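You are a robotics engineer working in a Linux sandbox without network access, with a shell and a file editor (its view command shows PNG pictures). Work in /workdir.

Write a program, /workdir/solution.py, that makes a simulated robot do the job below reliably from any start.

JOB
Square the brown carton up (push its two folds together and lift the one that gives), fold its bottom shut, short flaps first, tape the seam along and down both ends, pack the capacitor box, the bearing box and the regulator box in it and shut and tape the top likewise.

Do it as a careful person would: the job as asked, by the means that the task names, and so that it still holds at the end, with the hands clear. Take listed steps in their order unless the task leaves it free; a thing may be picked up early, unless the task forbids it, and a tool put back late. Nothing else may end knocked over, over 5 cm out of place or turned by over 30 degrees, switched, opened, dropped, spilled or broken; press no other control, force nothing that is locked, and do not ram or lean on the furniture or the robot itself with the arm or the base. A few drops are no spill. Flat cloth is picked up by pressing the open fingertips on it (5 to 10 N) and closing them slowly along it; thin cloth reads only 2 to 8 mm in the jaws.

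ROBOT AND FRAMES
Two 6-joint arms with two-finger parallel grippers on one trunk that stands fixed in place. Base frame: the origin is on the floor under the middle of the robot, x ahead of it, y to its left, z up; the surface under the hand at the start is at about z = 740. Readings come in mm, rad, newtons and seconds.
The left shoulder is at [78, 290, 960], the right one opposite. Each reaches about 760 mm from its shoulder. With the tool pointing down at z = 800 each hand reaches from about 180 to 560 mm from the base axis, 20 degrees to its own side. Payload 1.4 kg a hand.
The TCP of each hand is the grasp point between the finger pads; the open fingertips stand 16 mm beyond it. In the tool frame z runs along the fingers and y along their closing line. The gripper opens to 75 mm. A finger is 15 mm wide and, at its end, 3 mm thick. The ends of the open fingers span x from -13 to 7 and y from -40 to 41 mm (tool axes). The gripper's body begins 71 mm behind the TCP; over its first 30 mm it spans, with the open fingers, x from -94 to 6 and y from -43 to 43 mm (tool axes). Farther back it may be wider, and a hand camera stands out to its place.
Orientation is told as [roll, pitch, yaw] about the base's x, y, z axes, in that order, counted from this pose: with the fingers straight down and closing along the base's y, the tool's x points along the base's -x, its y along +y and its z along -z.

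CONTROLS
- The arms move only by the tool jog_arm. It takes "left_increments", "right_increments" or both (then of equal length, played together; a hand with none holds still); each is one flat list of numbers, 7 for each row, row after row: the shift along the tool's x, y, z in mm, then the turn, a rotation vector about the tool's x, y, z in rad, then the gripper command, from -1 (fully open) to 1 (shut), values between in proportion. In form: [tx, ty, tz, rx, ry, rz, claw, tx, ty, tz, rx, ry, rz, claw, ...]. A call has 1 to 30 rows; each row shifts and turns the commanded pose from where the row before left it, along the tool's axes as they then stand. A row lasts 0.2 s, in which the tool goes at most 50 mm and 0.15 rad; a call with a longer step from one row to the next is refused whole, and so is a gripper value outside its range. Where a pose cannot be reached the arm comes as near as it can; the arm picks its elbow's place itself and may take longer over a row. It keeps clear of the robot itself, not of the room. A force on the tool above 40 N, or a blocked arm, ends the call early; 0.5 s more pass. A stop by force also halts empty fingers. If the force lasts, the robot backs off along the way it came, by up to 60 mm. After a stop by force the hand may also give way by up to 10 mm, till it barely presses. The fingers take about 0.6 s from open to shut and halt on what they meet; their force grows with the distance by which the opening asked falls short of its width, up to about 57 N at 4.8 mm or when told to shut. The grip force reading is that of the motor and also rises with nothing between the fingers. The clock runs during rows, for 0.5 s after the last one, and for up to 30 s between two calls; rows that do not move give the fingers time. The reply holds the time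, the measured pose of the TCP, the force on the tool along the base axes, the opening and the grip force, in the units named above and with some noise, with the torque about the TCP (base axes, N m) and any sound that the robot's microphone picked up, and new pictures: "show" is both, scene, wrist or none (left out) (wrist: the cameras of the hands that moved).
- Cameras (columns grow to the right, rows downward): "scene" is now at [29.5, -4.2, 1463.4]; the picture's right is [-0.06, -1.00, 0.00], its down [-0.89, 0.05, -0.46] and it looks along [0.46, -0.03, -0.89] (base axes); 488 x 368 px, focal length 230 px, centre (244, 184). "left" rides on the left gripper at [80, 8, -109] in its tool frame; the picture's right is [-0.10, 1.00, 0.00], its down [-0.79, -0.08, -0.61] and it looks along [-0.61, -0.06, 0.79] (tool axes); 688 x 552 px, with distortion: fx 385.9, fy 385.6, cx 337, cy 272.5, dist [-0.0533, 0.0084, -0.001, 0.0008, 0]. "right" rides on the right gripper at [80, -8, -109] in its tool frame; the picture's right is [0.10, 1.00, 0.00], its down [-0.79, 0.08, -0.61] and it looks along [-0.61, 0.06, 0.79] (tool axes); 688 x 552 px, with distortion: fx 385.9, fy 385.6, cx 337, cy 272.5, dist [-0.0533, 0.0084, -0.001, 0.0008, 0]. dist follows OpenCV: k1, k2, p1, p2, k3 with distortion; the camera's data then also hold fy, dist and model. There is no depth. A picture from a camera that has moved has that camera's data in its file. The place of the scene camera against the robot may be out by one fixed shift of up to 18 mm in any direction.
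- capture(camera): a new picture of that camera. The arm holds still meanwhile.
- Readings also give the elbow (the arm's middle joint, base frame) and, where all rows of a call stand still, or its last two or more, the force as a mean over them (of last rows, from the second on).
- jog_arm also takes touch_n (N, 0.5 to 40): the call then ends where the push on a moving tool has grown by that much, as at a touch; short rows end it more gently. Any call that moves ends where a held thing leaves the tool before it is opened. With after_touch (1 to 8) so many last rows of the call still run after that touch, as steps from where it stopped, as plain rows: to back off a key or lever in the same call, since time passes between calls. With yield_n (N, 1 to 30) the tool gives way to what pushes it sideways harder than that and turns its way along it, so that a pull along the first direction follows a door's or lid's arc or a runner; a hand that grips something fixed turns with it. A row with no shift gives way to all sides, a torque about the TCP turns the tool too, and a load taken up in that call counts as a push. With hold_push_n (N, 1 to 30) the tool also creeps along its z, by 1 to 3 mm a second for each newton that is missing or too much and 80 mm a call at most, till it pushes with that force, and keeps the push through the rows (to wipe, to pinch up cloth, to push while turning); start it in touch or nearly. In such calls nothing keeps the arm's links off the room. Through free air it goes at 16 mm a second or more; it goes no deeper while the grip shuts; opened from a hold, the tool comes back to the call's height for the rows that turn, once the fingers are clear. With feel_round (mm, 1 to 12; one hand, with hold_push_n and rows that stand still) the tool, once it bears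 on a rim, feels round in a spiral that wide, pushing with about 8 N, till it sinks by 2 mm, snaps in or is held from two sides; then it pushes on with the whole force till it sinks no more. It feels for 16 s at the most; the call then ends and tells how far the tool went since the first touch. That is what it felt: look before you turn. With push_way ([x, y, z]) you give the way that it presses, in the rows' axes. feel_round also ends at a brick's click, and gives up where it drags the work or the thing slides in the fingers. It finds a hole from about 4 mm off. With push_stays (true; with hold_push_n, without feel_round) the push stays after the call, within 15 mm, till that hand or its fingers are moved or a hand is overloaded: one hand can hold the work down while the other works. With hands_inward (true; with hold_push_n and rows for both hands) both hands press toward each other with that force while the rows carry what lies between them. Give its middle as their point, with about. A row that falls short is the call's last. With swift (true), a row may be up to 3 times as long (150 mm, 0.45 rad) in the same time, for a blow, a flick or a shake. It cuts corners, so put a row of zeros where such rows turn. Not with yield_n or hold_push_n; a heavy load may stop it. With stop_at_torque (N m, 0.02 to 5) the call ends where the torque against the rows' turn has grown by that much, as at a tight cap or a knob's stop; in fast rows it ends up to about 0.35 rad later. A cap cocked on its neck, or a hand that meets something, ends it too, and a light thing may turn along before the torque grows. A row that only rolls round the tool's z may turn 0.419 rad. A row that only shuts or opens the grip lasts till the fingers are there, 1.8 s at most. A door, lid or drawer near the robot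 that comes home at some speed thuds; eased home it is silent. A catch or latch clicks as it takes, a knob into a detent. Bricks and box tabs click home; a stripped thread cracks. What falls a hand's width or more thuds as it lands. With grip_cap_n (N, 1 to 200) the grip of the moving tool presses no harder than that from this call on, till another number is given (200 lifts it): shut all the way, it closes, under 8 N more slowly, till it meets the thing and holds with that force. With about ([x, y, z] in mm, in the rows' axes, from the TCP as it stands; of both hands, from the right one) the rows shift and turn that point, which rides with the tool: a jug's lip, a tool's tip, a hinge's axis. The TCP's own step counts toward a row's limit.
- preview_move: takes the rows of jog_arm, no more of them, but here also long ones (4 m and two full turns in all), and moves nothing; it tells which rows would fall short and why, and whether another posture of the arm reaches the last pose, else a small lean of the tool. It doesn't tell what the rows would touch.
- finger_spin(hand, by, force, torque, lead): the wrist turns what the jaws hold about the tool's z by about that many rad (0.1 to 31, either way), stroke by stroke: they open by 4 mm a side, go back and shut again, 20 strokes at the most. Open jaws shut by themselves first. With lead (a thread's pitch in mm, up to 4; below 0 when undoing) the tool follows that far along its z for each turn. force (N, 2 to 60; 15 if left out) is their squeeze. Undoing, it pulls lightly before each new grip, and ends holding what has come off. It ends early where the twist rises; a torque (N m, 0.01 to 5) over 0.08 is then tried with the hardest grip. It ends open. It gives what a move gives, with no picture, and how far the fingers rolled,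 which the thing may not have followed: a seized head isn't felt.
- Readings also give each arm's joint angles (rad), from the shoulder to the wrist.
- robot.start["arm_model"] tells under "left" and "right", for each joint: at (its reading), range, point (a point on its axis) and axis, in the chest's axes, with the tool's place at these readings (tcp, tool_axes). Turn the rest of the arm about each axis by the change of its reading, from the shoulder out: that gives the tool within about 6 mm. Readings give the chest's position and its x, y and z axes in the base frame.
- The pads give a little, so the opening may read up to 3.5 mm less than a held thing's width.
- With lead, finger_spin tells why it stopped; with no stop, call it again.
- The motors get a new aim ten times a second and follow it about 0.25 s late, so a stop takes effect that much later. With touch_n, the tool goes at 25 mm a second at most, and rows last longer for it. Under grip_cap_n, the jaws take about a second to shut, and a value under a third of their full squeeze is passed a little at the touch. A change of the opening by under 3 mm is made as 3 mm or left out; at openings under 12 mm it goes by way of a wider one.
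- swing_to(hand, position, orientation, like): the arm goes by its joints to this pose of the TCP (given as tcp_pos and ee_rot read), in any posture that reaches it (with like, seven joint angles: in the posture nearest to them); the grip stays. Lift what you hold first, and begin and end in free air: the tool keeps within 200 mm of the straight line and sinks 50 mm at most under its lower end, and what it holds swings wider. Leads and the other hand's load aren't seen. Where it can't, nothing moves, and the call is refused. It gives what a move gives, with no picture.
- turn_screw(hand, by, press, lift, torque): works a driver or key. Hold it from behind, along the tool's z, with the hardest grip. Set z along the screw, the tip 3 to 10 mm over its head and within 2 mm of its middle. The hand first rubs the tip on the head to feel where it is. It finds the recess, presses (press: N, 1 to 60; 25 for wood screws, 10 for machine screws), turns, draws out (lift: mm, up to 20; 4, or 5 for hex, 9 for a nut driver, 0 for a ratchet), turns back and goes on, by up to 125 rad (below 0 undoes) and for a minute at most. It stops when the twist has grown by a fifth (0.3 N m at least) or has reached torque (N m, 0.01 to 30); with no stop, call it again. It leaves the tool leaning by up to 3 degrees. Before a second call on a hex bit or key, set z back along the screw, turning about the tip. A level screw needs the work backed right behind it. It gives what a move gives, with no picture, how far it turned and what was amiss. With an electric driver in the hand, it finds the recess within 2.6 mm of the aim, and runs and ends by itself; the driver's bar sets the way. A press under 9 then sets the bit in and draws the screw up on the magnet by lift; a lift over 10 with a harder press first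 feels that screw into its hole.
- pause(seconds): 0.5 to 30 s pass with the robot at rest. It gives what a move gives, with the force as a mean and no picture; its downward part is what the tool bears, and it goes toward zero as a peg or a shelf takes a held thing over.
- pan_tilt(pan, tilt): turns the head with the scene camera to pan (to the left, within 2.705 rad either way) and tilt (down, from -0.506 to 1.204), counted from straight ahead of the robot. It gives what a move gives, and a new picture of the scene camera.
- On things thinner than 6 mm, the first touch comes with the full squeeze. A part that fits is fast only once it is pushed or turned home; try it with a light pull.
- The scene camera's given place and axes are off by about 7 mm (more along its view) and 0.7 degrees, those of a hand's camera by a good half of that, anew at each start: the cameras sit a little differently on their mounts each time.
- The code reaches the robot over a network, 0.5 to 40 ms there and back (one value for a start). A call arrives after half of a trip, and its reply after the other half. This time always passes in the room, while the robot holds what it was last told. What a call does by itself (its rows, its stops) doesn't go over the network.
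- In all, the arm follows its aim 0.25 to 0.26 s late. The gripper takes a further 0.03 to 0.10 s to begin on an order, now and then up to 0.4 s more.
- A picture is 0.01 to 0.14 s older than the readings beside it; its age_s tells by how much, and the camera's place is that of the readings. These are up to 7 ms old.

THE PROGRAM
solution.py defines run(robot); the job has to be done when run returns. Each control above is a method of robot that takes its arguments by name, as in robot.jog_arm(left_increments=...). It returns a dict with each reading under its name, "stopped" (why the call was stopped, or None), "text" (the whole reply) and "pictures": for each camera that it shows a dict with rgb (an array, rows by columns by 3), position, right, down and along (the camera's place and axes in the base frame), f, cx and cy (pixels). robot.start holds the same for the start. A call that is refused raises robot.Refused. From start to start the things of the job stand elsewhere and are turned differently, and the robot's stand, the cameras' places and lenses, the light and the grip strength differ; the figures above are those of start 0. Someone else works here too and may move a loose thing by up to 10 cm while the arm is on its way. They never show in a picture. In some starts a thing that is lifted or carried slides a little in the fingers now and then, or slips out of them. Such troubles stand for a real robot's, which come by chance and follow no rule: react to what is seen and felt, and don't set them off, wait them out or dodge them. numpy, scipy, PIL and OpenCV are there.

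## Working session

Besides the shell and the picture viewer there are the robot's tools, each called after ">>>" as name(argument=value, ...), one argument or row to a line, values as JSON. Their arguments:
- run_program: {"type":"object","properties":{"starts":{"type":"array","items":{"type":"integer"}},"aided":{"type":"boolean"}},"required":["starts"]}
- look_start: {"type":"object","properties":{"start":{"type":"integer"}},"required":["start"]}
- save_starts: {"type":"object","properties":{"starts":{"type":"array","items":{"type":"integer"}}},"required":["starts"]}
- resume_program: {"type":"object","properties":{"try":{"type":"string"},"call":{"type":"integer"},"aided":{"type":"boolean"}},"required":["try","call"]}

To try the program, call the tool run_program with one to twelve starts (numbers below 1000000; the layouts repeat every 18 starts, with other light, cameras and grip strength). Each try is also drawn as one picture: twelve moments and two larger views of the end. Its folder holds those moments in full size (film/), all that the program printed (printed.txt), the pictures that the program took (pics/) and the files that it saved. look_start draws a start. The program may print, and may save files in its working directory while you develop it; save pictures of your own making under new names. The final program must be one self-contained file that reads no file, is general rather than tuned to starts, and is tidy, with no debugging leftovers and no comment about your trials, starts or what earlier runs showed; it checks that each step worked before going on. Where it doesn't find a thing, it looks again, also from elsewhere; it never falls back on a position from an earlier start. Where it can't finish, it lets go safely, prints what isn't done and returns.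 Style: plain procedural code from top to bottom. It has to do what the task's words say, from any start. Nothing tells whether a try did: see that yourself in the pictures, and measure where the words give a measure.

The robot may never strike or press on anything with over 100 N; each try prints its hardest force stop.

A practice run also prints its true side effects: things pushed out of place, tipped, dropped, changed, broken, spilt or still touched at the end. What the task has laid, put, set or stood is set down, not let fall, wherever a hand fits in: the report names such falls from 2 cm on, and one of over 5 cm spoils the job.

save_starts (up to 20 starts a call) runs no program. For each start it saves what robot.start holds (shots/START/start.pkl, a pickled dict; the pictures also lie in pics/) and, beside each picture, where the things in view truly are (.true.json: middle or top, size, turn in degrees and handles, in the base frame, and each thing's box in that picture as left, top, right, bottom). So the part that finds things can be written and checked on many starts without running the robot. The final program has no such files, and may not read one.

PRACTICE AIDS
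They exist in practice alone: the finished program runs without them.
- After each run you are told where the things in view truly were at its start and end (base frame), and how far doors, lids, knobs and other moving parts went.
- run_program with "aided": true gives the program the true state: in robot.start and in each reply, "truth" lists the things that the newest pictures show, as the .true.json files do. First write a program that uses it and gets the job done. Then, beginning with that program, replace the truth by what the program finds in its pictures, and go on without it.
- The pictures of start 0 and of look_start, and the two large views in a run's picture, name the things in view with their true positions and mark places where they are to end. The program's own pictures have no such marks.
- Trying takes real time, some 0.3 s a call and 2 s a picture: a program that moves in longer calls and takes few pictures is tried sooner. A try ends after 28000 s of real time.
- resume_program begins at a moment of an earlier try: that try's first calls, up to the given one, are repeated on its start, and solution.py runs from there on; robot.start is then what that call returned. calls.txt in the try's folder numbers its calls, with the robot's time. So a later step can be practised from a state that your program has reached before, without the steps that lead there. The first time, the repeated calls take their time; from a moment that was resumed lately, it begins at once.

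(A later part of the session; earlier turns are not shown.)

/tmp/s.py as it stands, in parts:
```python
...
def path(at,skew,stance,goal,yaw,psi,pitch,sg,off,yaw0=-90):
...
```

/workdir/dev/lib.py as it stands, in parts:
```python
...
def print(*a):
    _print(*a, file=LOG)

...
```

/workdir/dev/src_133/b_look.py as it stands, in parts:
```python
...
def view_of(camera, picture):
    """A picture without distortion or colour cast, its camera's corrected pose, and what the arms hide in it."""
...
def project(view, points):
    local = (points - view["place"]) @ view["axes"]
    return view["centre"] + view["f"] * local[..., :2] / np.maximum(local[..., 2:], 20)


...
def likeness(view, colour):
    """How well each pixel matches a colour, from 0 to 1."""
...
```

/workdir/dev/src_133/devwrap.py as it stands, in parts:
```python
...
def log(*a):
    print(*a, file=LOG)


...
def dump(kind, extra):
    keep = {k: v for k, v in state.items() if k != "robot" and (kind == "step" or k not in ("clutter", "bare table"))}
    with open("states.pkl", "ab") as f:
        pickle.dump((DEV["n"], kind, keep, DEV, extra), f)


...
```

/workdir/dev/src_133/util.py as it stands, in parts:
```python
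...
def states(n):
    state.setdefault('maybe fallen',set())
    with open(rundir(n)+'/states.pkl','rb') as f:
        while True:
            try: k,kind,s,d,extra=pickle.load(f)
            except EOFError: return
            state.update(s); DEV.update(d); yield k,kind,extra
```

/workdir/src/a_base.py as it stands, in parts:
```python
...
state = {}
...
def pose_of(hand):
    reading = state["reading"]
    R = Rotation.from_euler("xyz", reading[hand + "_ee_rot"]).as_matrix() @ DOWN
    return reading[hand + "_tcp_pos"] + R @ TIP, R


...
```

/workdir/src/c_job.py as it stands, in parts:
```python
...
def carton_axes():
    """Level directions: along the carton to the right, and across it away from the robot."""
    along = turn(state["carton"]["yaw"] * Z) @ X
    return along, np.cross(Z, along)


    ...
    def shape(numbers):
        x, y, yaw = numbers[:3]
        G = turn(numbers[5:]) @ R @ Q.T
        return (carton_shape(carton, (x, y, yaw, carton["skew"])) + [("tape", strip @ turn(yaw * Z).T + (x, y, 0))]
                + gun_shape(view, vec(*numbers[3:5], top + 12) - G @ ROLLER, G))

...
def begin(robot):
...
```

View /workdir/pics/s.png

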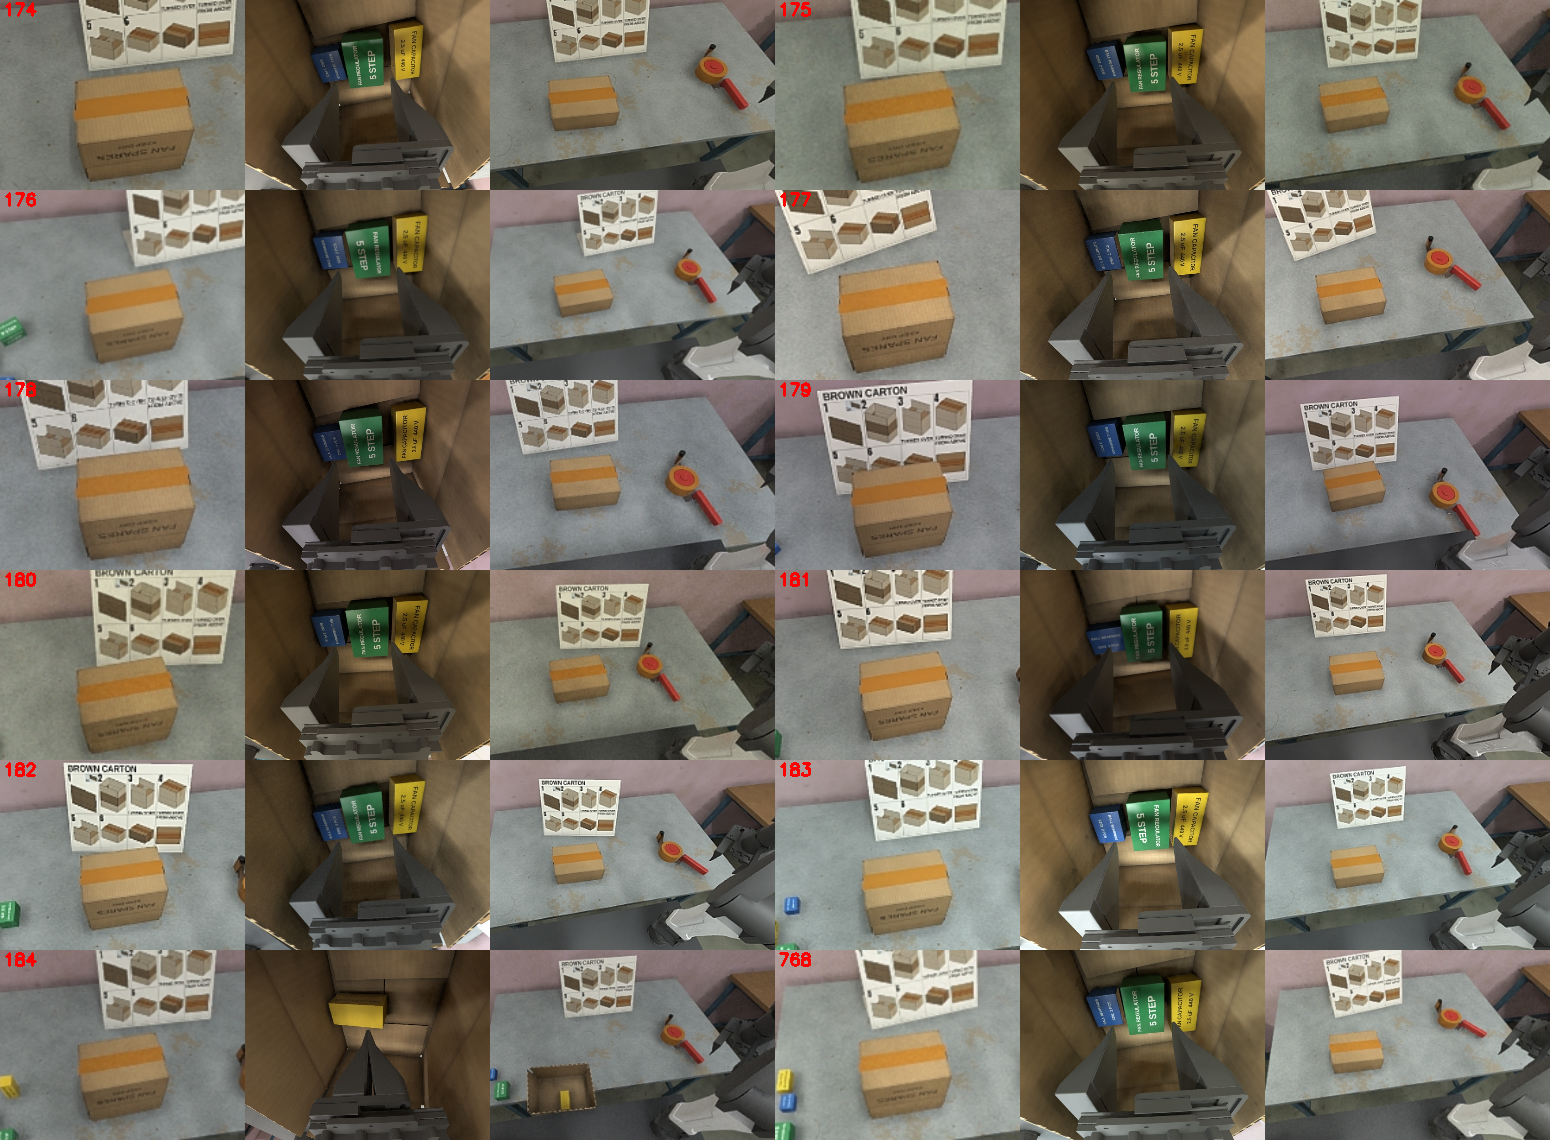

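```bash
cd /workdir; for r in 118_start116 124_start127; do awk '/== pack the regul/{p=1} /== take the tape gun for the top/{print; p=0} p' runs/$r/log.txt | grep "folded\|!!\|==\|offset\|down\|##" | cut -c1-200; done; ls runs/132_start220007/pics/*.png | xargs -n1 basename | sed 's/_\(.\).*/\1/' | tr '\n' ' ' | cut -c200-1500; sed -n '/^def seam_top/,/^def lay_on_side/p' src/c_job.py
```

```text
  399 == pack the regulator box t=590 real=786 | w=87  [351.  15. 793.] yaw -81 cap [ 14. -29. -45.] -2/4 bea [  9. -34.  16.] 0/4
  407 offset carton left [-4. 18.  4.] [4. 1. 2.] 0.78 [351.  15.]
  414 down [ 5.1 -1.8 -1.3] | w=87  [349.  26. 792.] yaw -81 cap [ 14. -28. -45.] -2/4 bea [ 10. -34.  17.] 1/0
  434 offset carton left [-6. 31.  5.] [7. 1. 2.] 0.43 [345.  26.]
  438 down [-0.6  7.2 12.2] | w=87 tl=6 [345.  26. 792.] yaw -81 cap [ 15. -28. -57.] -0/4 reg [-21. -11.   2.] -0/4 bea [  8. -34.  51.] -1/0
  443 == fold the short flaps of the top t=642 real=836 | w=87  [345.  26. 793.] yaw -81 cap [ 14. -28. -57.] -0/4 reg [-18. -23.   2.] -2/4 bea [  8. -35.  51.] -1/0
  452 offset carton right [ 0.  8. -3.] [-0.  5. -0.] 0.68 [363. -10.]
  465 folded right 180 5 | w=87 tb=-7 tr=169 [363. -10. 792.] yaw -90 cap [ 15. -28. -57.] -0/4 reg [-17. -23.   1.] -2/4 bea [  8. -34.  52.] -1/0
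  480 offset carton left [-4.  7. -3.] [ 4.  4. -1.] 0.76 [369. -12.]
  496 folded left 136 5 | w=87 tb=-9 tl=128 tr=89 [369. -12. 792.] yaw -90 cap [ 13. -28. -57.] -0/4 reg [-18. -23.   1.] -1/0
  511 offset carton left [-9.  6. -1.] [ 3.  2. -3.] 0.79 [372. -10.]
  524 folded left 178 5 | w=87 tb=-8 tl=169 tr=89 [373. -10. 794.] yaw -89 cap [ 12. -29. -57.] -1/4 reg [-16. -24.   0.] 0/4
  530 == take the tape gun for the top t=751 real=962 | w=87 tl=93 [373. -11. 792.] yaw -90
  533 == pack the regulator box t=835 real=744 | w=87  [347. -34. 792.] yaw -85 cap [ 17. -28. -47.] 1/4 bea [ 14. -34.  13.] 90/0
  541 offset carton left [-3.  4.  1.] [1. 1. 1.] 0.82 [347. -34.]
  547 down [-0.3  0.4 16.4] | w=87  [347. -34. 792.] yaw -85 cap [ 17. -28. -47.] 1/4 bea [ 14. -34.  12.] 89/1
  550 down [ 2.5 -3.6 17.4] | w=87  [347. -34. 792.] yaw -85 cap [ 17. -28. -47.] 1/4 bea [ 14. -34.  11.] -88/1
  553 down [ 2.5 -3.9  9.7] | w=87  [347. -34. 792.] yaw -85 cap [ 17. -28. -47.] 1/4 bea [ 14. -34.  11.] -86/0
  561 down [ 0.3 -1.6  2.2] | w=87  [338. -31. 792.] yaw -85 cap [ 18. -28. -57.] 0/4 bea [ 16. -34.  48.] -85/0
  581 offset carton left [-3.  3.  1.] [0. 0. 0.] 0.46 [336. -32.]
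  584 down [-0.5 -2.3 23.9] | w=87  [336. -32. 792.] yaw -85 cap [ 18. -28. -56.] 0/4 reg [7. 3. 1.] 0/2 bea [ 13. -34.  49.] -90/0
  587 down [ 2.4 -7.1 13.2] | w=87  [336. -32. 792.] yaw -85 cap [ 18. -28. -56.] 0/4 reg [12. -9. -7.] 0/3 bea [ 13. -34.  50.] -90/0
  592 == fold the short flaps of the top t=905 real=797 | w=87  [336. -32. 792.] yaw -85 cap [ 18. -28. -56.] 0/4 reg [ 12. -24.  -8.] 0/3 bea [ 13. -34.  50.] -90/0
  601 offset carton right [4. 3. 3.] [ 2. -2. -4.] 0.62 [358. -21.]
  615 folded right 167 5 | w=87 tb=-6 tr=172 [359. -21. 792.] yaw -90 cap [ 18. -28. -56.] -0/4 reg [ 11. -24.  -8.] -0/3 bea [ 13. -34.  50.] -89/0
  630 offset carton left [ 2. -4.  1.] [-2.  1. -0.] 0.69 [360. -17.]
  643 folded left 179 5 | w=87 tb=-3 tl=172 tr=95 [361. -17. 792.] yaw -89 cap [ 18. -28. -56.] 0/4 reg [ 12. -24.  -8.] 0/3
  649 == take the tape gun for the top t=978 real=890 | w=87 tl=90 [361. -16. 793.] yaw -89
 160s 164s 166l 188s 189s 191r 199s 201r 208s 210s 220s 222s 232s 241s 242s 244s 248s 249s 251r 259s 260l 269s 270l 279s 281s 282l 290s 291l 293s 318s 341s 342s 349s 350s 352s 356s 357s 358s 360s 364s 365s 366s 368s 376s 377s 378s 380s 381s 383l 386l 390s 392l 400l 403s 404s 406s 408s 410l 413l 422l 425s 427l 430l 434s 436l 443l 446s 447s 449s 451s 453l 456l 466l 469s 471l 474l 478s 480l 488l 491s 493s 497s 499r 520s 521s 523s 527s 529l 549s 550s 552r 558s 560s 569s 571s 580s 588s 589s 591s 595s 596s 598r 605s 606l 616s 617l 619s 643s 681s 682s 691s 699s 700s 702s 706s 707s 709r 716s 717l 725s 726l 728s 753s 789s 790s 799s 807s 808s 810s 814s 815s 817r 824s 825l 834s 835l 837s 862s 883s 884s 891s 892s 894s 898s 899s 901r 908s 
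def seam_top():
    return state["carton"]["at"] + (rim_height() + BOARD / 2 - TABLE) * Z


def roller_at():
    """Where the readings put the roller: along the seam, across it and above it."""
    (tip, R), (grasp, Q) = pose_of("right"), state["gun in hand"]
    return turn(-state["carton"]["yaw"] * Z) @ (tip + R @ Q.T @ (ROLLER - grasp) - seam_top())


def roll(*stations):
    """Runs the roller through stations: place along the seam, height over it, lean, and the push both ways.

    The roller is steered back onto the last station in those directions in which it does not bear on the carton.
    """
    along, (place, height, _, push, press) = carton_axes()[0], stations[-1]
    goal, free = vec(place, 0, height), vec(0, 0.5, not press) if push or press else np.ones(3)
    frame, heard = turn(state["carton"]["yaw"] * Z), ""
    for way in (stations, stations[-1:], stations[-1:]):
        aims = [gun_aim(seam_top() + frame @ (state["steering"] + (place, 0, height)), along, lean,
                        push * along - press * Z) for place, height, lean, push, press in way]
        heard += move({"right": aims}, step=10)
        error = free * (goal - roller_at())
        state["steering"] = np.clip(state["steering"] + 0.7 * error, -35, 35)
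        note("roll", np.round(stations[-1]), state["steering"].round(), heard)
        if abs(error).max() < 5:
            break
    return heard


def long_flap_shape(side, angle):
    along, across = carton_axes()
    board = prism(itertools.product((-LENGTH / 2, LENGTH / 2), (-BOARD / 2, BOARD / 2)), 0, FLAP)
    return "card", long_hinge(side) + board @ vec(along, across, blend(Z, -side * across, angle))


def shade_around(view, middle, reach):
    """The dark share of a level square."""
    square = vec(*itertools.product(np.linspace(-reach, reach, 15), repeat=2)) @ carton_axes()
    note("shade", np.sum(sample(view, likeness(view, "shade"), middle + square)) / len(square))
    return np.sum(sample(view, likeness(view, "shade"), middle + square)) / len(square)


def seam_offset():
    """Where the left camera sees the seam. Gaping long flaps stand out against the dark gap between the short ones."""
    view = look("left")
    angle = CREASED if shade_around(view, seam_top(), 60) > 0.04 else 90.0
    state["carton"]["flaps"].update(near=angle, far=angle)
    gap = seam_top() + vec(*itertools.product((FLAP - LENGTH / 2, LENGTH / 2 - FLAP), (-70, 70))) @ carton_axes()
    shape = known_carton() + [("shade", gap), long_flap_shape(1, angle), long_flap_shape(-1, angle)]
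    return offset_in(view, "left", "carton", shape, 40)


def press_flaps():
    """Comes down astride both long flaps with the open left hand and holds them shut."""
    carton, (along, across) = state["carton"], carton_axes()
    spot = seam_top() - 40 * along
    R = above("left", (spot, axes(along - Z, -along)), 90)[1]
    move({"left": route("left", (spot - 90 * along + 105 * Z, R)) + [(spot - 35 * along + 95 * Z, R)]}, opening=75)
    confirm_carton()
    shift, twist = seam_offset()
    spot += shift - shift @ along * along + state["seam correction"] * across
    R = turn(turn_between(np.eye(3), twist) @ along * along) @ R
    move({"left": [(spot + 84 * Z, R)]}, step=20)
    settle("left", (spot + 84 * Z, R))

    # The jaws close as the flaps go down, so that the fingertips need not slide on them.
    for height, force, opening in ((44, 1, 75), (38, 2.5, 62), (30, 4, 52), (18, 7, 45), (0, 18, 42)):
        move({"left": [loaded("left", (spot + height * Z, R), force * (0.1 * along - Z))]}, step=12, opening=opening)
    note("pressed", turn(-carton["yaw"] * Z) @ (pose_of("left")[0] - spot))
    spot -= carton["at"]
    carton.update(carton_in(look("scene"), flaps=SHUT) or {})

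    # It is dark under a flap that a finger has missed, and the next try keeps more to that side.
    view, tip = look("left"), pose_of("left")[0]
    middle = tip + R @ TIP - 25 * along
    near, far = (int(shade_around(view, middle + 35 * side * across, 20) > 0.08) for side in (-1, 1))
    state["seam correction"] = 7 * (far - near)
    off = abs(vec(across, Z) @ (tip - carton["at"] - spot)).max()
    require(near + far == 0 and off < 15, "the long flaps did not shut")


def sight_gun():
    """Measures how the gun sits in the fingers."""
    view, (tip, R) = look("scene"), pose_of("right")
    G = R @ state["gun in hand"][1].T
    seated, slid = ((grasp, *displacement(view, gun_shape(view, tip - G @ grasp, G), tip))
                    for grasp in (GUN_GRASP[0], GUN_GRASP[0] - 70 * X))
    grasp, shift, twist, share = slid if slid[3] > seated[3] + 0.04 else seated
    G = twist @ G
    state["gun in hand"] = grasp - G.T @ shift, G.T @ R
    note("sighted", share)
    require(share > 0.18 and not gun_has_slid(), "the tape gun does not sit in the hand as it was taken")


def gun_has_slid():
    return "gun in hand" in state and (GUN_GRASP[0] - state["gun in hand"][0]) @ X > 40


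def sight_roller():
    """Measures where the roller is on the half-taped seam, and moves the carton's place to match."""
    view, carton, (tip, R), (grasp, Q) = look("scene"), state["carton"], pose_of("right"), state["gun in hand"]
    top = seam_top()[2]
    strip = prism(itertools.product((-60, LENGTH / 2 + BOARD), (-24, 24)), top, top)

    def shape(numbers):
        x, y, yaw = numbers[:3]
        G = turn(numbers[5:]) @ R @ Q.T
        return (carton_shape(carton, (x, y, yaw, carton["skew"])) + [("tape", strip @ turn(yaw * Z).T + (x, y, 0))]
                + gun_shape(view, vec(*numbers[3:5], top + 12) - G @ ROLLER, G))

    guess = vec(*carton["at"][:2], carton["yaw"], *(tip + R @ Q.T @ (ROLLER - grasp))[:2], 0, 0, 0)
    numbers = fit(view, shape, guess, (7, 7, 0.04, 7, 7, 0.06, 0.06, 0.06), 0.0005)[0]
    seen = vec(*numbers[3:5] - numbers[:2], 0) @ turn(numbers[2] * Z)
    note("sighted", "roller", seen[:2].round(), roller_at()[:2].round())
    carton["at"] = carton["at"] + np.clip(roller_at() - seen, -20, 20)[:2] @ carton_axes()


def feel_far_wall():
    """Corrects the carton's place by the roller that bears on its far end wall."""
    error = roller_at()[0] - 121
    require(abs(error) < 30, "the far end wall was missed")
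    state["carton"]["at"] = state["carton"]["at"] + error * carton_axes()[0]


def start_tape():
    """Sticks the tape low on the far end wall and rolls it up and onto the seam."""
    (along, _), top = carton_axes(), seam_top()
    move({"right": [gun_waiting(top[2] - TABLE), gun_aim(top + 160 * along + 5 * Z, along, -8)]})
    sight_gun()
    state["steering"] = np.zeros(3)
    roll((155, -58, -10, 0, 0))
    first = roll((135, -58, -10, 0, 0), (120, -58, -10, -3.5, 0))
    feel_far_wall()
    first += roll((121, -58, -10, -6, 0), (121, -50, -10, -6, 0), (121, -40, -10, -6, 0))
    feel_far_wall()
    heard = roll((121, -30, -9, -6, 0), (121, -20, -7, -6, 0), (121, -18, -6, -2, 0))

    # The roller climbs in small steps till it slips in over the corner, and then dabs its way over the flaps' ends.
    for height in range(-12, 31, 6):
        heard += roll((117 - height / 3, height, -4, -1.8, 0))
        if roller_at()[0] < 100:
            break
    require(roller_at()[0] < 100, "a long flap stands up")
    require("rip" in first + heard, "the tape did not take")
    level = roller_at()[2]
    for place in (99, 86):
        heard += roll((place, level + 2, -3, 0, 0), (place, level - 3, -3, 0, 6))
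    level = roller_at()[2]
    heard += roll((70, level, -1, -1, 7))
    require(roller_at()[0] < 95, "the roller caught on the carton's edge")
    heard += roll((50, level, 0, -1, 8), (35, level, 0, -1, 10))
    state["carton"]["flaps"].update(SHUT)
    return heard


def hold_down(place, offset):
    """Sets the shut left fingers on the carton, at a place along the seam and an offset beyond it."""
    along, across = carton_axes()
    hold = (seam_top() + place * along + offset * across,
            axes(blend(blend(along, -across, 47), -Z, 25), -Z) @ turn(rad(-70) * Z))
    now = pose_of("left")
    move({"left": [now, shifted(now, 30 * Z - 20 * along)]})
    move({"left": route("left", shifted(hold, 25 * Z))}, opening=0)
    move({"left": [hold, loaded("left", hold, -13 * Z)]}, step=15)


def finish_tape():
    """Rolls on along the seam, leans the blade clear, feels for the near edge and rolls down the wall."""
    level, heard = roller_at()[2] + 3, ""
    for place, lean, pull in ((0, 4, -1), (-30, 9, -1), (-52, 14, -0.5), (-58, 28, 0), (-63, 41, 0), (-68, 54, 0)):
        heard += roll((place, level, lean, pull, 7))
    sight_roller()

    # The gun veers away from the robot at the wall. After a run that left a gap, the allowance for that is varied.
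    state["carton"]["at"] = state["carton"]["at"] - (5, 13, -3)[state["faulty runs"] % 3] * carton_axes()[1]
    start, _, level = roller_at()
    for place in np.arange(start - 8, -170, -8):
        heard += roll((place, level, 54, 0, 7))
        if roller_at()[2] < level - 11:
            break
    wall = roller_at()[0] + 3
    require(-175 < wall < -95, "the near end wall was missed")
    heard += roll((wall - 2, level - 16, 57, 0, 0), (wall - 2, level - 29, 60, 0, 0))
    hold_down(-40, 12)
    for depth, push in ((29, 3), (31, 7), (44, 7)):
        heard += roll((roller_at()[0] + 2, level - depth, 60, push, 0))
    roll((roller_at()[0] + 2, level - 58, 60, 7, 0))
    return heard


def cut_tape():
    """Tips the blade against the wall."""
    wall, _, height = roller_at()
    cut = any("snap" in roll((wall, height - (60 - lean) / 3, lean, 4, 0)) for lean in (44, 36, 28, 20, 12))
    roll((wall - 35, -45, 25, 0, 0), (wall - 35, 50, 25, 0, 0))
    return cut


def tape_shown():
    """The share of the seam and of the near end's upper part on which the head camera sees tape."""
    view, (along, across), top = look("scene"), carton_axes(), seam_top()
    line = vec(*[top + place * along for place in range(-100, 101, 20)],
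               *[top - (LENGTH / 2 + BOARD) * along - depth * Z for depth in (15, 30)])
    tape, card = (sample(view, view["hsv"][..., 1], line - offset * across) for offset in (0, 50))
    note("tape", (100 * (tape - card)).round())
    return np.mean(tape - card > 0.1)


def withdraw_gun():
    (along, _), top = carton_axes(), seam_top()
    if roller_at()[1] > -100:
        over = gun_aim(top + max(roller_at()[0], 0) * along + 60 * Z, along, 10)
        move({"right": [over, gun_waiting(top[2] + 60 - TABLE)]})
    move({"right": [gun_waiting()]})
    restore_aim("right")


def tape_seam():
    """Holds the long flaps shut and runs the tape up the far end, along the seam and down the near end."""
    look_at_carton()
    if not carton_near(TAPE_SITE, 25):
        step_aside("left")
        rest_gun()
        slide_carton(TAPE_SITE)
    if gun_has_slid():
        rest_gun()
    take_gun()
    press_flaps()
    heard = start_tape()
    hold_down(-65, 55)
    heard += finish_tape()
    cut = cut_tape()
    withdraw_gun()
    now = pose_of("left")
    move({"left": [now, shifted(now, 50 * Z - 30 * carton_axes()[0])]})
    step_aside("left")
    look_at_carton()
    taped = tape_shown() == 1 and cut and "snap" not in heard
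    state["faulty runs"] = 0 if taped else state["faulty runs"] + 1
    require(taped, "the tape does not run from end to end")


# ---------------------------------------------------------------- turning over and packing

def lay_on_side():
```

```bash
cd /workdir; python3 - <<'E'
import cv2,numpy as np
ims=[]
for n in (619,643,681,728,753,789,837,862,883):
    im=cv2.imread(f'runs/132_start220007/pics/{n}_scene.png'); h,w=im.shape[:2]
    im=cv2.resize(im[int(h*.3):int(h*.85),int(w*.35):int(w*.95)],(520,360),interpolation=cv2.INTER_CUBIC); cv2.putText(im,str(n),(3,16),0,.6,(0,255,255),1); ims.append(im)
cv2.imwrite('pics/s.png',np.vstack([np.hstack(ims[i:i+3]) for i in (0,3,6)]))
E
```

```text
(no output)
```

View /workdir/pics/s.png

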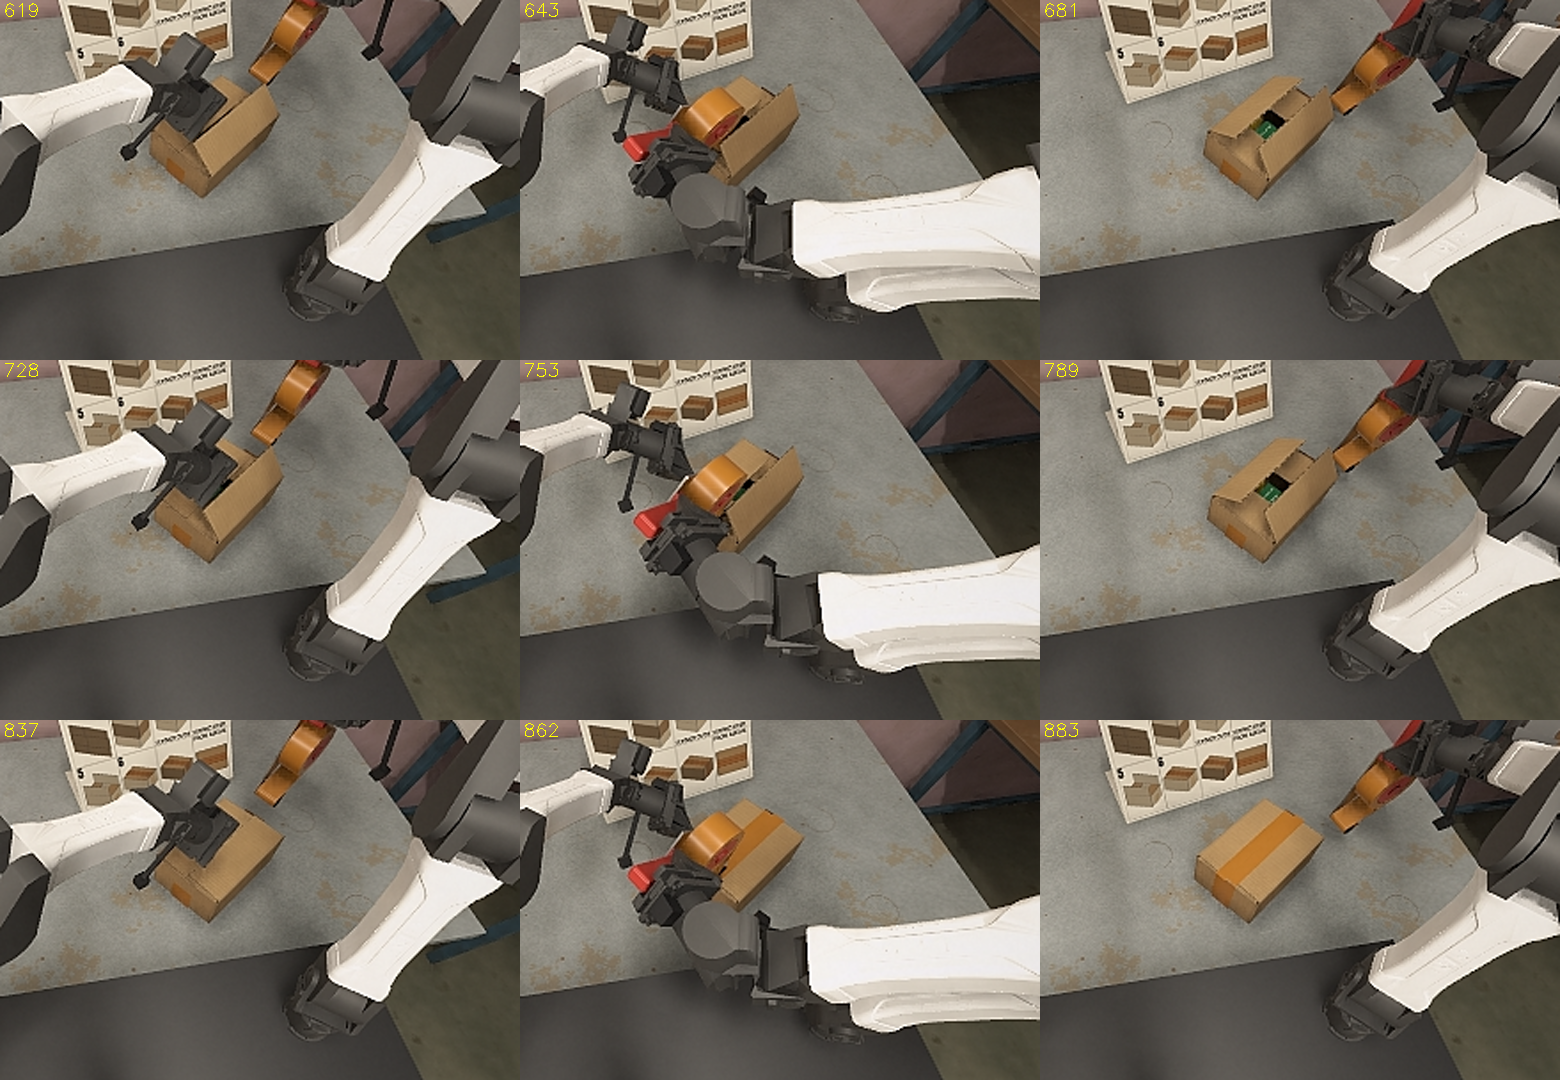

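```bash
cd /workdir; python3 - <<'E'
import cv2,numpy as np
ims=[]
for n in (606,717,825,617,726,835):
    im=cv2.imread(f'runs/132_start220007/pics/{n}_left.png')
    im=cv2.resize(im,(516,414)); cv2.putText(im,str(n),(3,16),0,.6,(0,255,255),1); ims.append(im)
cv2.imwrite('pics/s.png',np.vstack([np.hstack(ims[i:i+3]) for i in (0,3)]))
E
sed -n '1,/^def best_fit/p' src/b_look.py; sed -n '/^def carton_shape/,/^def gun_shape/p' src/b_look.py; grep -n "^COLOURS" -A12 src/a_base.py
```

```text
# ---------------------------------------------------------------- pictures

def table_colour(view, rgb):
    """The common colour nearest to grey among the places where the bare table should show."""
    seen = 1 + sample(view, rgb, state["bare table"])[sample(view, view["hidden"], state["bare table"]) == 0]
    require(len(seen) > 8, "a camera does not see the table")
    colour = np.ones(3)
    for _ in range(4):
        colour = np.median(seen[np.argsort(np.ptp(np.log(seen / colour), axis=1))[:len(seen) * 4 // 9]], axis=0)
    return colour


def view_of(camera, picture):
    """A picture without distortion or colour cast, its camera's corrected pose, and what the arms hide in it."""
    zoom = 2 if camera == "scene" else 1
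    K = vec((picture["f"], 0, picture["cx"]), (0, picture.get("fy", picture["f"]), picture["cy"]), Z)
    rgb = cv2.undistort(picture["rgb"], K, vec(*picture.get("dist", [0] * 5)))
    rgb = cv2.GaussianBlur(cv2.resize(rgb.astype(np.float32), None, fx=zoom, fy=zoom), (0, 0), 0.8)
    shift, twist = state["mounts"].get(camera, np.zeros((2, 3)))
    R = np.column_stack([picture["right"], picture["down"], picture["along"]])
    view = {"place": picture["position"] + R @ shift, "axes": R @ turn(twist), "f": zoom * K[0, 0],
            "centre": zoom * (K[:2, 2] + 0.5) - 0.5, "hidden": np.zeros(rgb.shape[:2], np.uint8),
            "glare": rgb.max(2) > 240, "clutter": False, "evidence": {}}
    for hand in SIDE:
        spheres = arm_spheres(hand, solve_arm(hand, pose_of(hand))[0], gap_of(hand))
        depths = (spheres[:, :3] - view["place"]) @ view["axes"][:, 2]
        for spot, radius, depth in zip(project(view, spheres[:, :3]), spheres[:, 3] + 4 * zoom, depths):
            if depth > radius + 45:
                cv2.circle(view["hidden"], spot.astype(int), int(view["f"] * radius / depth), 1, -1)
    cv2.fillConvexPoly(view["hidden"], project(view, SHOULDER_PLATE).astype(np.int32), int(camera == "scene"))
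    if camera not in state["white"]:
        state["white"][camera] = table_colour(view, rgb)
    view["rgb"] = rgb / state["white"][camera]
    view["hsv"] = cv2.cvtColor(view["rgb"], cv2.COLOR_RGB2HSV)
    return view


def look(camera, swing=0.0):
    if camera == "scene" and swing != state["head"]:
        ask("pan_tilt", pan=swing - 0.15, tilt=1.0)
        state["head"] = swing
    view = view_of(camera, ask("capture", camera=camera)["pictures"][camera])
    return dict(view, clutter=state["clutter"]) if camera == "scene" and not swing else view


def project(view, points):
    local = (points - view["place"]) @ view["axes"]
    return view["centre"] + view["f"] * local[..., :2] / np.maximum(local[..., 2:], 20)


def point_at(view, pixel, height):
    ray = view["axes"] @ (*(pixel - view["centre"]) / view["f"], 1)
    return view["place"] + ray * (height - view["place"][2]) / min(ray[2], -0.01)


def sample(view, image, points):
    columns, rows = project(view, points).round().astype(int).T
    inside = (columns >= 0) & (rows >= 0) & (columns < image.shape[1]) & (rows < image.shape[0])
    return image[rows[inside], columns[inside]]


def likeness(view, colour):
    """How well each pixel matches a colour, from 0 to 1."""
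    hue, saturation, value = cv2.split(view["hsv"])
    if colour == "shade":
        return np.clip(3 - 10 * value, 0, 1) * (1 - view["hidden"])
    middle, spread, least = COLOURS[colour]
    if colour in GLOSSY:
        saturation = saturation * np.maximum(value, 1) ** 2
    return (np.clip((spread - abs(wrapped(hue - middle, 360))) / 6 + 0.5, 0, 1)
            * np.clip((saturation - least) / 0.14 + 0.5, 0, 1) * (value > 0.12))


def evidence(view, colour):
    """For each pixel: 1 for the colour, -1 for background, and near 0 for what may be in front of it."""
    if colour not in view["evidence"]:
        match = likeness(view, colour)
        _, saturation, value = cv2.split(view["hsv"])
        unclear = view["hidden"] | (value < 0.2) | (view["glare"] & (value > 1.15) & (colour in BOXES))
        against = np.where(unclear, 0.05, np.where(saturation > 0.33, 0.5, 1))

        # What is seen nearly level may stand beyond the table, and counts less.
        rays = (np.dstack(np.indices(match.shape)[::-1]) - view["centre"]) / view["f"]
        trust = np.where(rays @ view["axes"][2, :2] + view["axes"][2, 2] > -0.35, 0.3, 1)
        trust = np.where(view["clutter"] & (colour == "card"), 0, trust)
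        view["evidence"][colour] = (match * trust - (1 - match) * against).astype(np.float32)
    return view["evidence"][colour]


def agreement(view, shape):
    """Draws a shape, a list of convex parts as (colour, corners) from back to front: evidence for it, and its area."""
    outlines = [project(view, corners) for _, corners in shape]
    spots, size = np.vstack(outlines), view["hidden"].shape[::-1]
    low, high = (np.clip(limit, 0, size).astype(int) for limit in (spots.min(0), spots.max(0) + 2))
    if (high <= low).any():
        return 0.0, 1
    canvas = np.zeros((high - low)[::-1], np.uint8)
    colours = [None] + list({colour for colour, _ in shape if colour})
    for (colour, _), outline in zip(shape, outlines):
        hull = cv2.convexHull((16 * (outline - low)).astype(np.int32))
        cv2.fillConvexPoly(canvas, hull, colours.index(colour), shift=4)
    window = np.s_[low[1]:high[1], low[0]:high[0]]
    total = sum(float(np.sum(evidence(view, colour)[window], where=canvas == i))
                for i, colour in enumerate(colours) if colour)
    return total, 1 + cv2.countNonZero(canvas)


def fit(view, shape_of, guess, steps, stiffness=0.0):
    """Adjusts the numbers of a shape until it covers its colours: numbers, evidence, and evidence per pixel."""
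    area = agreement(view, shape_of(vec(*guess)))[1]

    def cost(change):
        return np.sum(stiffness * change ** 2) - agreement(view, shape_of(guess + change * steps))[0] / area

    change = np.zeros(len(steps))
    for size in (1, -0.5, 0.25):
        simplex = change + size * np.eye(len(steps) + 1, len(steps), -1)
        change = minimize(cost, change, method="Nelder-Mead",
                          options={"initial_simplex": simplex, "xatol": 0.04, "fatol": 1, "maxfev": 60 * len(steps)}).x
    numbers = guess + change * steps
    total, area = agreement(view, shape_of(numbers))
    return numbers, total, total / area


def best_fit(view, kinds, steps, stiffness=0.0):
def carton_shape(carton, numbers):
    x, y, yaw, skew = numbers
    along, across, _ = turn(yaw * Z).T
    lying = carton["stance"] == "lying"
    up, side = (-across, Z) if lying else (Z, across)
    slant, normal = np.cos(skew) * along + np.sin(skew) * side, np.sin(skew) * along - np.cos(skew) * side
    length, width = (LENGTH / 2 + BOARD * np.sin(skew)) * along, (WIDTH / 2 + BOARD * np.sin(skew)) * slant
    depth = (HEIGHT + (BOARD / 2 if carton["floor"] else FLAP)) * up
    rim = vec(x, y, TABLE) + (width + HEIGHT / 2 * up + 2 * BOARD * np.cos(skew) ** 2 * Z if lying else depth)
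    floor = rim - depth + vec(length + width, length - width, width - length, -length - width)
    shape = [("card", floor)] if carton["floor"] else []
    for name, hinge, half, inward in (("near", rim - width, length, side), ("far", rim + width, length, -side),
                                      ("left", rim - length, width, normal), ("right", rim + length, width, -normal)):
        for reach in (-depth, FLAP * blend(up, inward, carton["flaps"][name])):
            shape.append(("card", hinge + vec(half, -half, reach + half, reach - half)))
    return shape


def known_carton(**changes):
    carton = dict(state["carton"], **changes)
    return carton_shape(carton, (*carton["at"][:2], carton["yaw"], carton["skew"]))


# Colour, corners, and a point that ranks the part from back to front.
GUN_PARTS = (("red", prism(itertools.product((-154, -29), (-28, -6)), -10, 20), (-93, -17, 0)),
             ("tape", prism(disc(33, 7.5, 55), -20, 26), (33, 7.5, 0)),
             ("tape", prism(disc(141.5, -50.5, 12) + [(45, -47)], -22, 24), (110, -50, 0)),
             ("red", prism(disc(33, 7.5, 37), 26, 29), (0, 0, 2000)),
             ("red", prism(disc(33, 7.5, 37), -21, -20), (0, 0, -2000)),
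             (None, prism([(-45, 20), (-45, -30), (140, -62), (152, -48), (132, -24), (45, 20)], -29, -27),
              (0, 0, -3000)))


def gun_shape(view, place, G):
53:COLOURS = {"card": (31, 11, 0.22), "tape": (29, 10, 0.54), "red": (2, 14, 0.42), "capacitor box": (50, 11, 0.36),
54-           "bearing box": (218, 25, 0.28), "regulator box": (137, 35, 0.2)}
55-GLOSSY = "bearing box", "regulator box"
56-LIGHT_IN_CARTON = np.float32((1.09, 1, 0.84))
57-
58-state = {}
59-
60-
61-# ---------------------------------------------------------------- geometry
62-
63-def vec(*values):
64-    return np.array(values, float)
65-
```

View /workdir/pics/s.png

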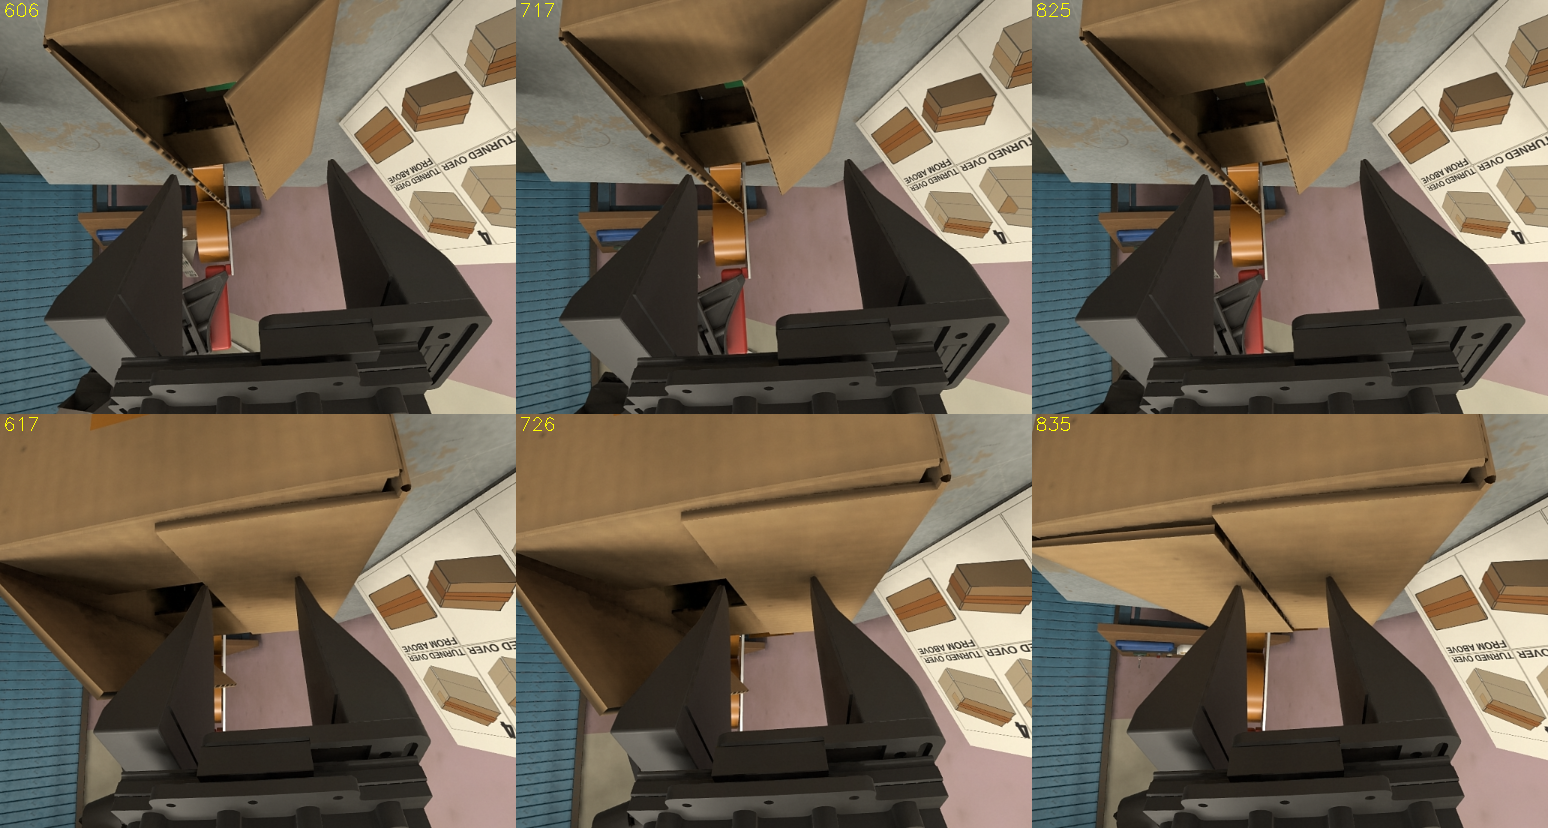

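```bash
cd /workdir; cat > /tmp/p.py <<'E'
import pickle,numpy as np,glob,re,json,os,cv2
exec(open('/workdir/src/a_base.py').read()+open('/workdir/src/b_look.py').read()+open('/workdir/src/c_job.py').read())
def note(*a): pass
class R0: start=pickle.load(open('/workdir/shots/17/start.pkl','rb'))
out=[]
for f in sorted(glob.glob('runs/09[2-9]*/log.txt')+glob.glob('runs/1[0-3]*/log.txt')):
    d=os.path.dirname(f); want={}
    for l in open(f):
        m=re.match(r'\s*(\d+) pressed (\[.*?\])(.*)',l)
        if m:
            fl=dict(re.findall(r'\b([bt][bf])=(-?\d+)',m[3])); want[int(m[1])+2]=(m[2],fl)
    if not want: continue
    with open(d+'/states.pkl','rb') as g:
        while True:
            try: n,kind,s,D,extra=pickle.load(g)
            except EOFError: break
            if n in want and kind=='capture' and 'left' in extra:
                begin(R0); state.update(s)
                p=dict(extra['left'],rgb=cv2.imread(f'{d}/c{n:04d}_left.png')[:,:,::-1].copy())
                v=view_of('left',p)
                out.append((d[5:],n,want[n],{k:v[k] for k in ('place','axes','f','centre')},(likeness(v,'card')*255).astype('u1'),(likeness(v,'shade')*255).astype('u1'),v['hidden'],pose_of('left'),dict(state['carton'])))
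pickle.dump(out,open('/tmp/press.pkl','wb')); print(len(out))
for o in out:
    fl=o[2][1]; top=[k for k in fl if k[0]=='t' and abs(int(fl[k]))>15]
    a=[int(fl[k]) for k in (top or [k for k in fl if k[0]=='b'])]
    if a and min(a)<75: print(o[:3])
E
python3 /tmp/p.py; cat runs/132_start220007/pics/617_left.json | tr -d ' \n' | cut -c1-500
```

```text
117
('107_start101', 233, ('[-6.4 13.7  9.7]', {'bb': '54', 'bf': '42'}))
('107_start101', 648, ('[-8.9  1.4  0.9]', {'tb': '38', 'tf': '90'}))
('107_start101', 668, ('[-10.3   3.3   1.2]', {'tb': '45', 'tf': '90'}))
('107_start101', 688, ('[-9.3  3.1  0.7]', {'tb': '38', 'tf': '90'}))
('107_start101', 730, ('[-8.9  1.4  1.8]', {'tb': '41', 'tf': '90'}))
{"position":[315.5,-91.1,897.7],"right":[0.8903,0.4552,-0.0167],"down":[0.0822,-0.1244,0.9888],"along":[0.448,-0.8816,-0.1481],"f":385.9,"cx":337.0,"cy":272.5,"fy":385.6,"dist":[-0.0533,0.0084,-0.001,0.0008,0],"model":"radial","age_s":0.079}
```

```bash
cd /workdir; cat > /tmp/q.py <<'E'
import pickle,numpy as np,cv2
exec(open('/workdir/src/a_base.py').read()+open('/workdir/src/b_look.py').read()+open('/workdir/src/c_job.py').read())
D=pickle.load(open('/tmp/press.pkl','rb'))
A=np.arange(-110,111,2.);H=np.arange(80,-21,-2.)
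maps=[]
for d,n,w,v,card,shade,hid,(tip,R),carton in D:
    state['carton']=carton; along,across=carton_axes()
    P=(tip+A[None,:,None]*across+H[:,None,None]*Z)
    px=project(v,P).astype(np.float32)
    maps.append(np.dstack([cv2.remap(im,px[...,0],px[...,1],cv2.INTER_NEAREST) for im in (hid*255,shade,card)]))
maps=np.array(maps); pos=[i for i,x in enumerate(D) if x[0]=='107_start101' and x[1] in (233,648,668,688,730)]
neg=[i for i in range(len(D)) if i not in pos]
ims=[maps[neg].mean(0).astype('u1'),np.percentile(maps[neg],97,axis=0).astype('u1'),maps[neg].max(0)]+[maps[i] for i in pos]+[maps[0]]
im=np.vstack([np.hstack(ims[i:i+3]) for i in (0,3,6)])
cv2.imwrite('pics/s.png',cv2.resize(im,None,fx=4,fy=4,interpolation=0))
E
python3 /tmp/q.py
```

```text
(no output)
```

View /workdir/pics/s.png

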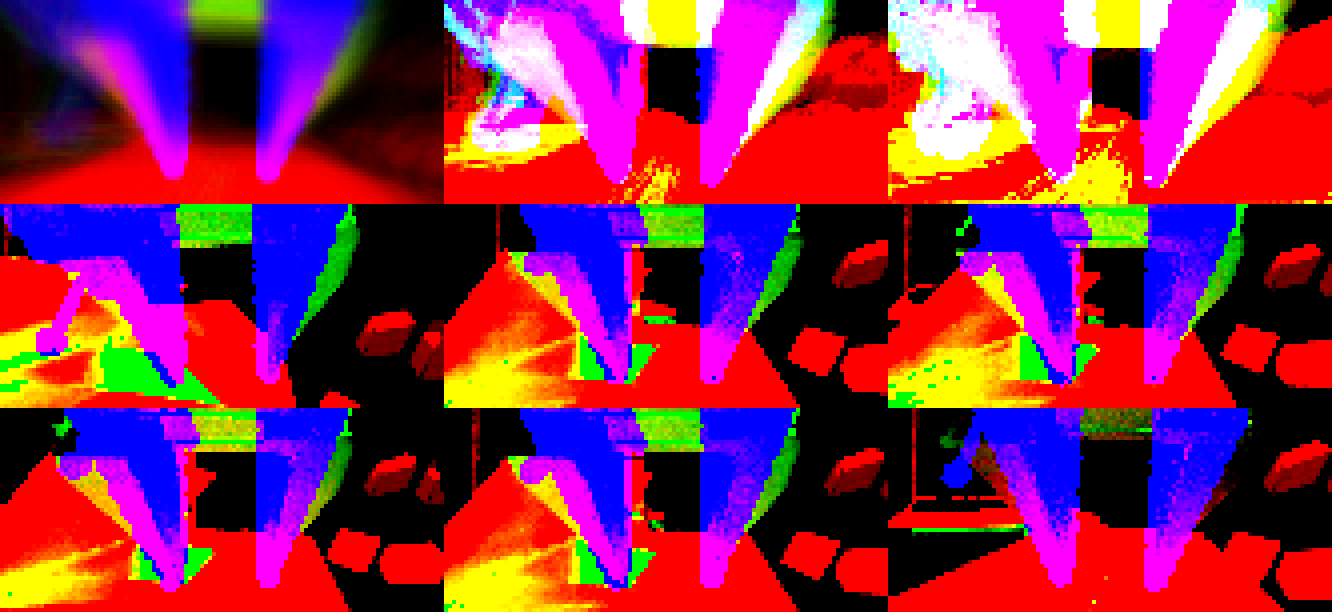

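```bash
cd /workdir; cat >> /tmp/q.py <<'E'
for (a0,a1,h0,h1) in ((62,95,5,35),(65,100,0,30),(60,90,10,36),(60,100,0,36)):
    S=np.array([[np.maximum(m[...,1],m[...,2])[np.ix_((H>=h0)&(H<=h1),(s*A>=a0)&(s*A<=a1))].mean()/255 for s in (-1,1)] for m in maps])
    print((a0,a1,h0,h1),'pos',S[pos,0].round(2),'neg near',np.sort(S[neg,0])[-6:].round(2),'far',np.sort(S[:,1])[-6:].round(2))
print([D[i][:3] for i in sorted(neg,key=lambda i:-S[i].max())[:5]])
ims=[cv2.resize(cv2.imread(f'runs/{D[i][0]}/c{D[i][1]:04d}_left.png'),(344,276)) for i in sorted(neg,key=lambda i:-S[i].max())[:5]]
cv2.imwrite('pics/s.png',np.hstack(ims))
E
python3 /tmp/q.py
```

```text
(62, 95, 5, 35) pos [0.98 1.   0.99 1.   1.  ] neg near [0.45 0.46 0.48 0.48 0.5  0.5 ] far [0.38 0.38 0.38 0.4  0.48 0.51]
(65, 100, 0, 30) pos [0.98 1.   1.   1.   1.  ] neg near [0.45 0.45 0.46 0.46 0.48 0.51] far [0.45 0.45 0.46 0.5  0.52 0.52]
(60, 90, 10, 36) pos [1. 1. 1. 1. 1.] neg near [0.46 0.46 0.46 0.47 0.48 0.54] far [0.36 0.38 0.4  0.41 0.42 0.51]
(60, 100, 0, 36) pos [0.98 0.99 0.96 1.   0.99] neg near [0.4  0.41 0.41 0.42 0.43 0.47] far [0.39 0.41 0.41 0.43 0.44 0.47]
[('118_start112', 548, ('[-6.6 -3.6 -1.7]', {'tb': '89', 'tf': '90'})), ('118_start121', 352, ('[-16.5  -2.6  -7.2]', {'bb': '90', 'bf': '90'})), ('107_start94', 536, ('[-1.8 -1.3  4.4]', {'tb': '90', 'tf': '90'})), ('107_start101', 290, ('[-0.6 -3.3  1. ]', {'bb': '90', 'bf': '90'})), ('114_start108', 533, ('[-4.1 -3.4 -1.1]', {'tb': '90', 'tf': '90'}))]
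```

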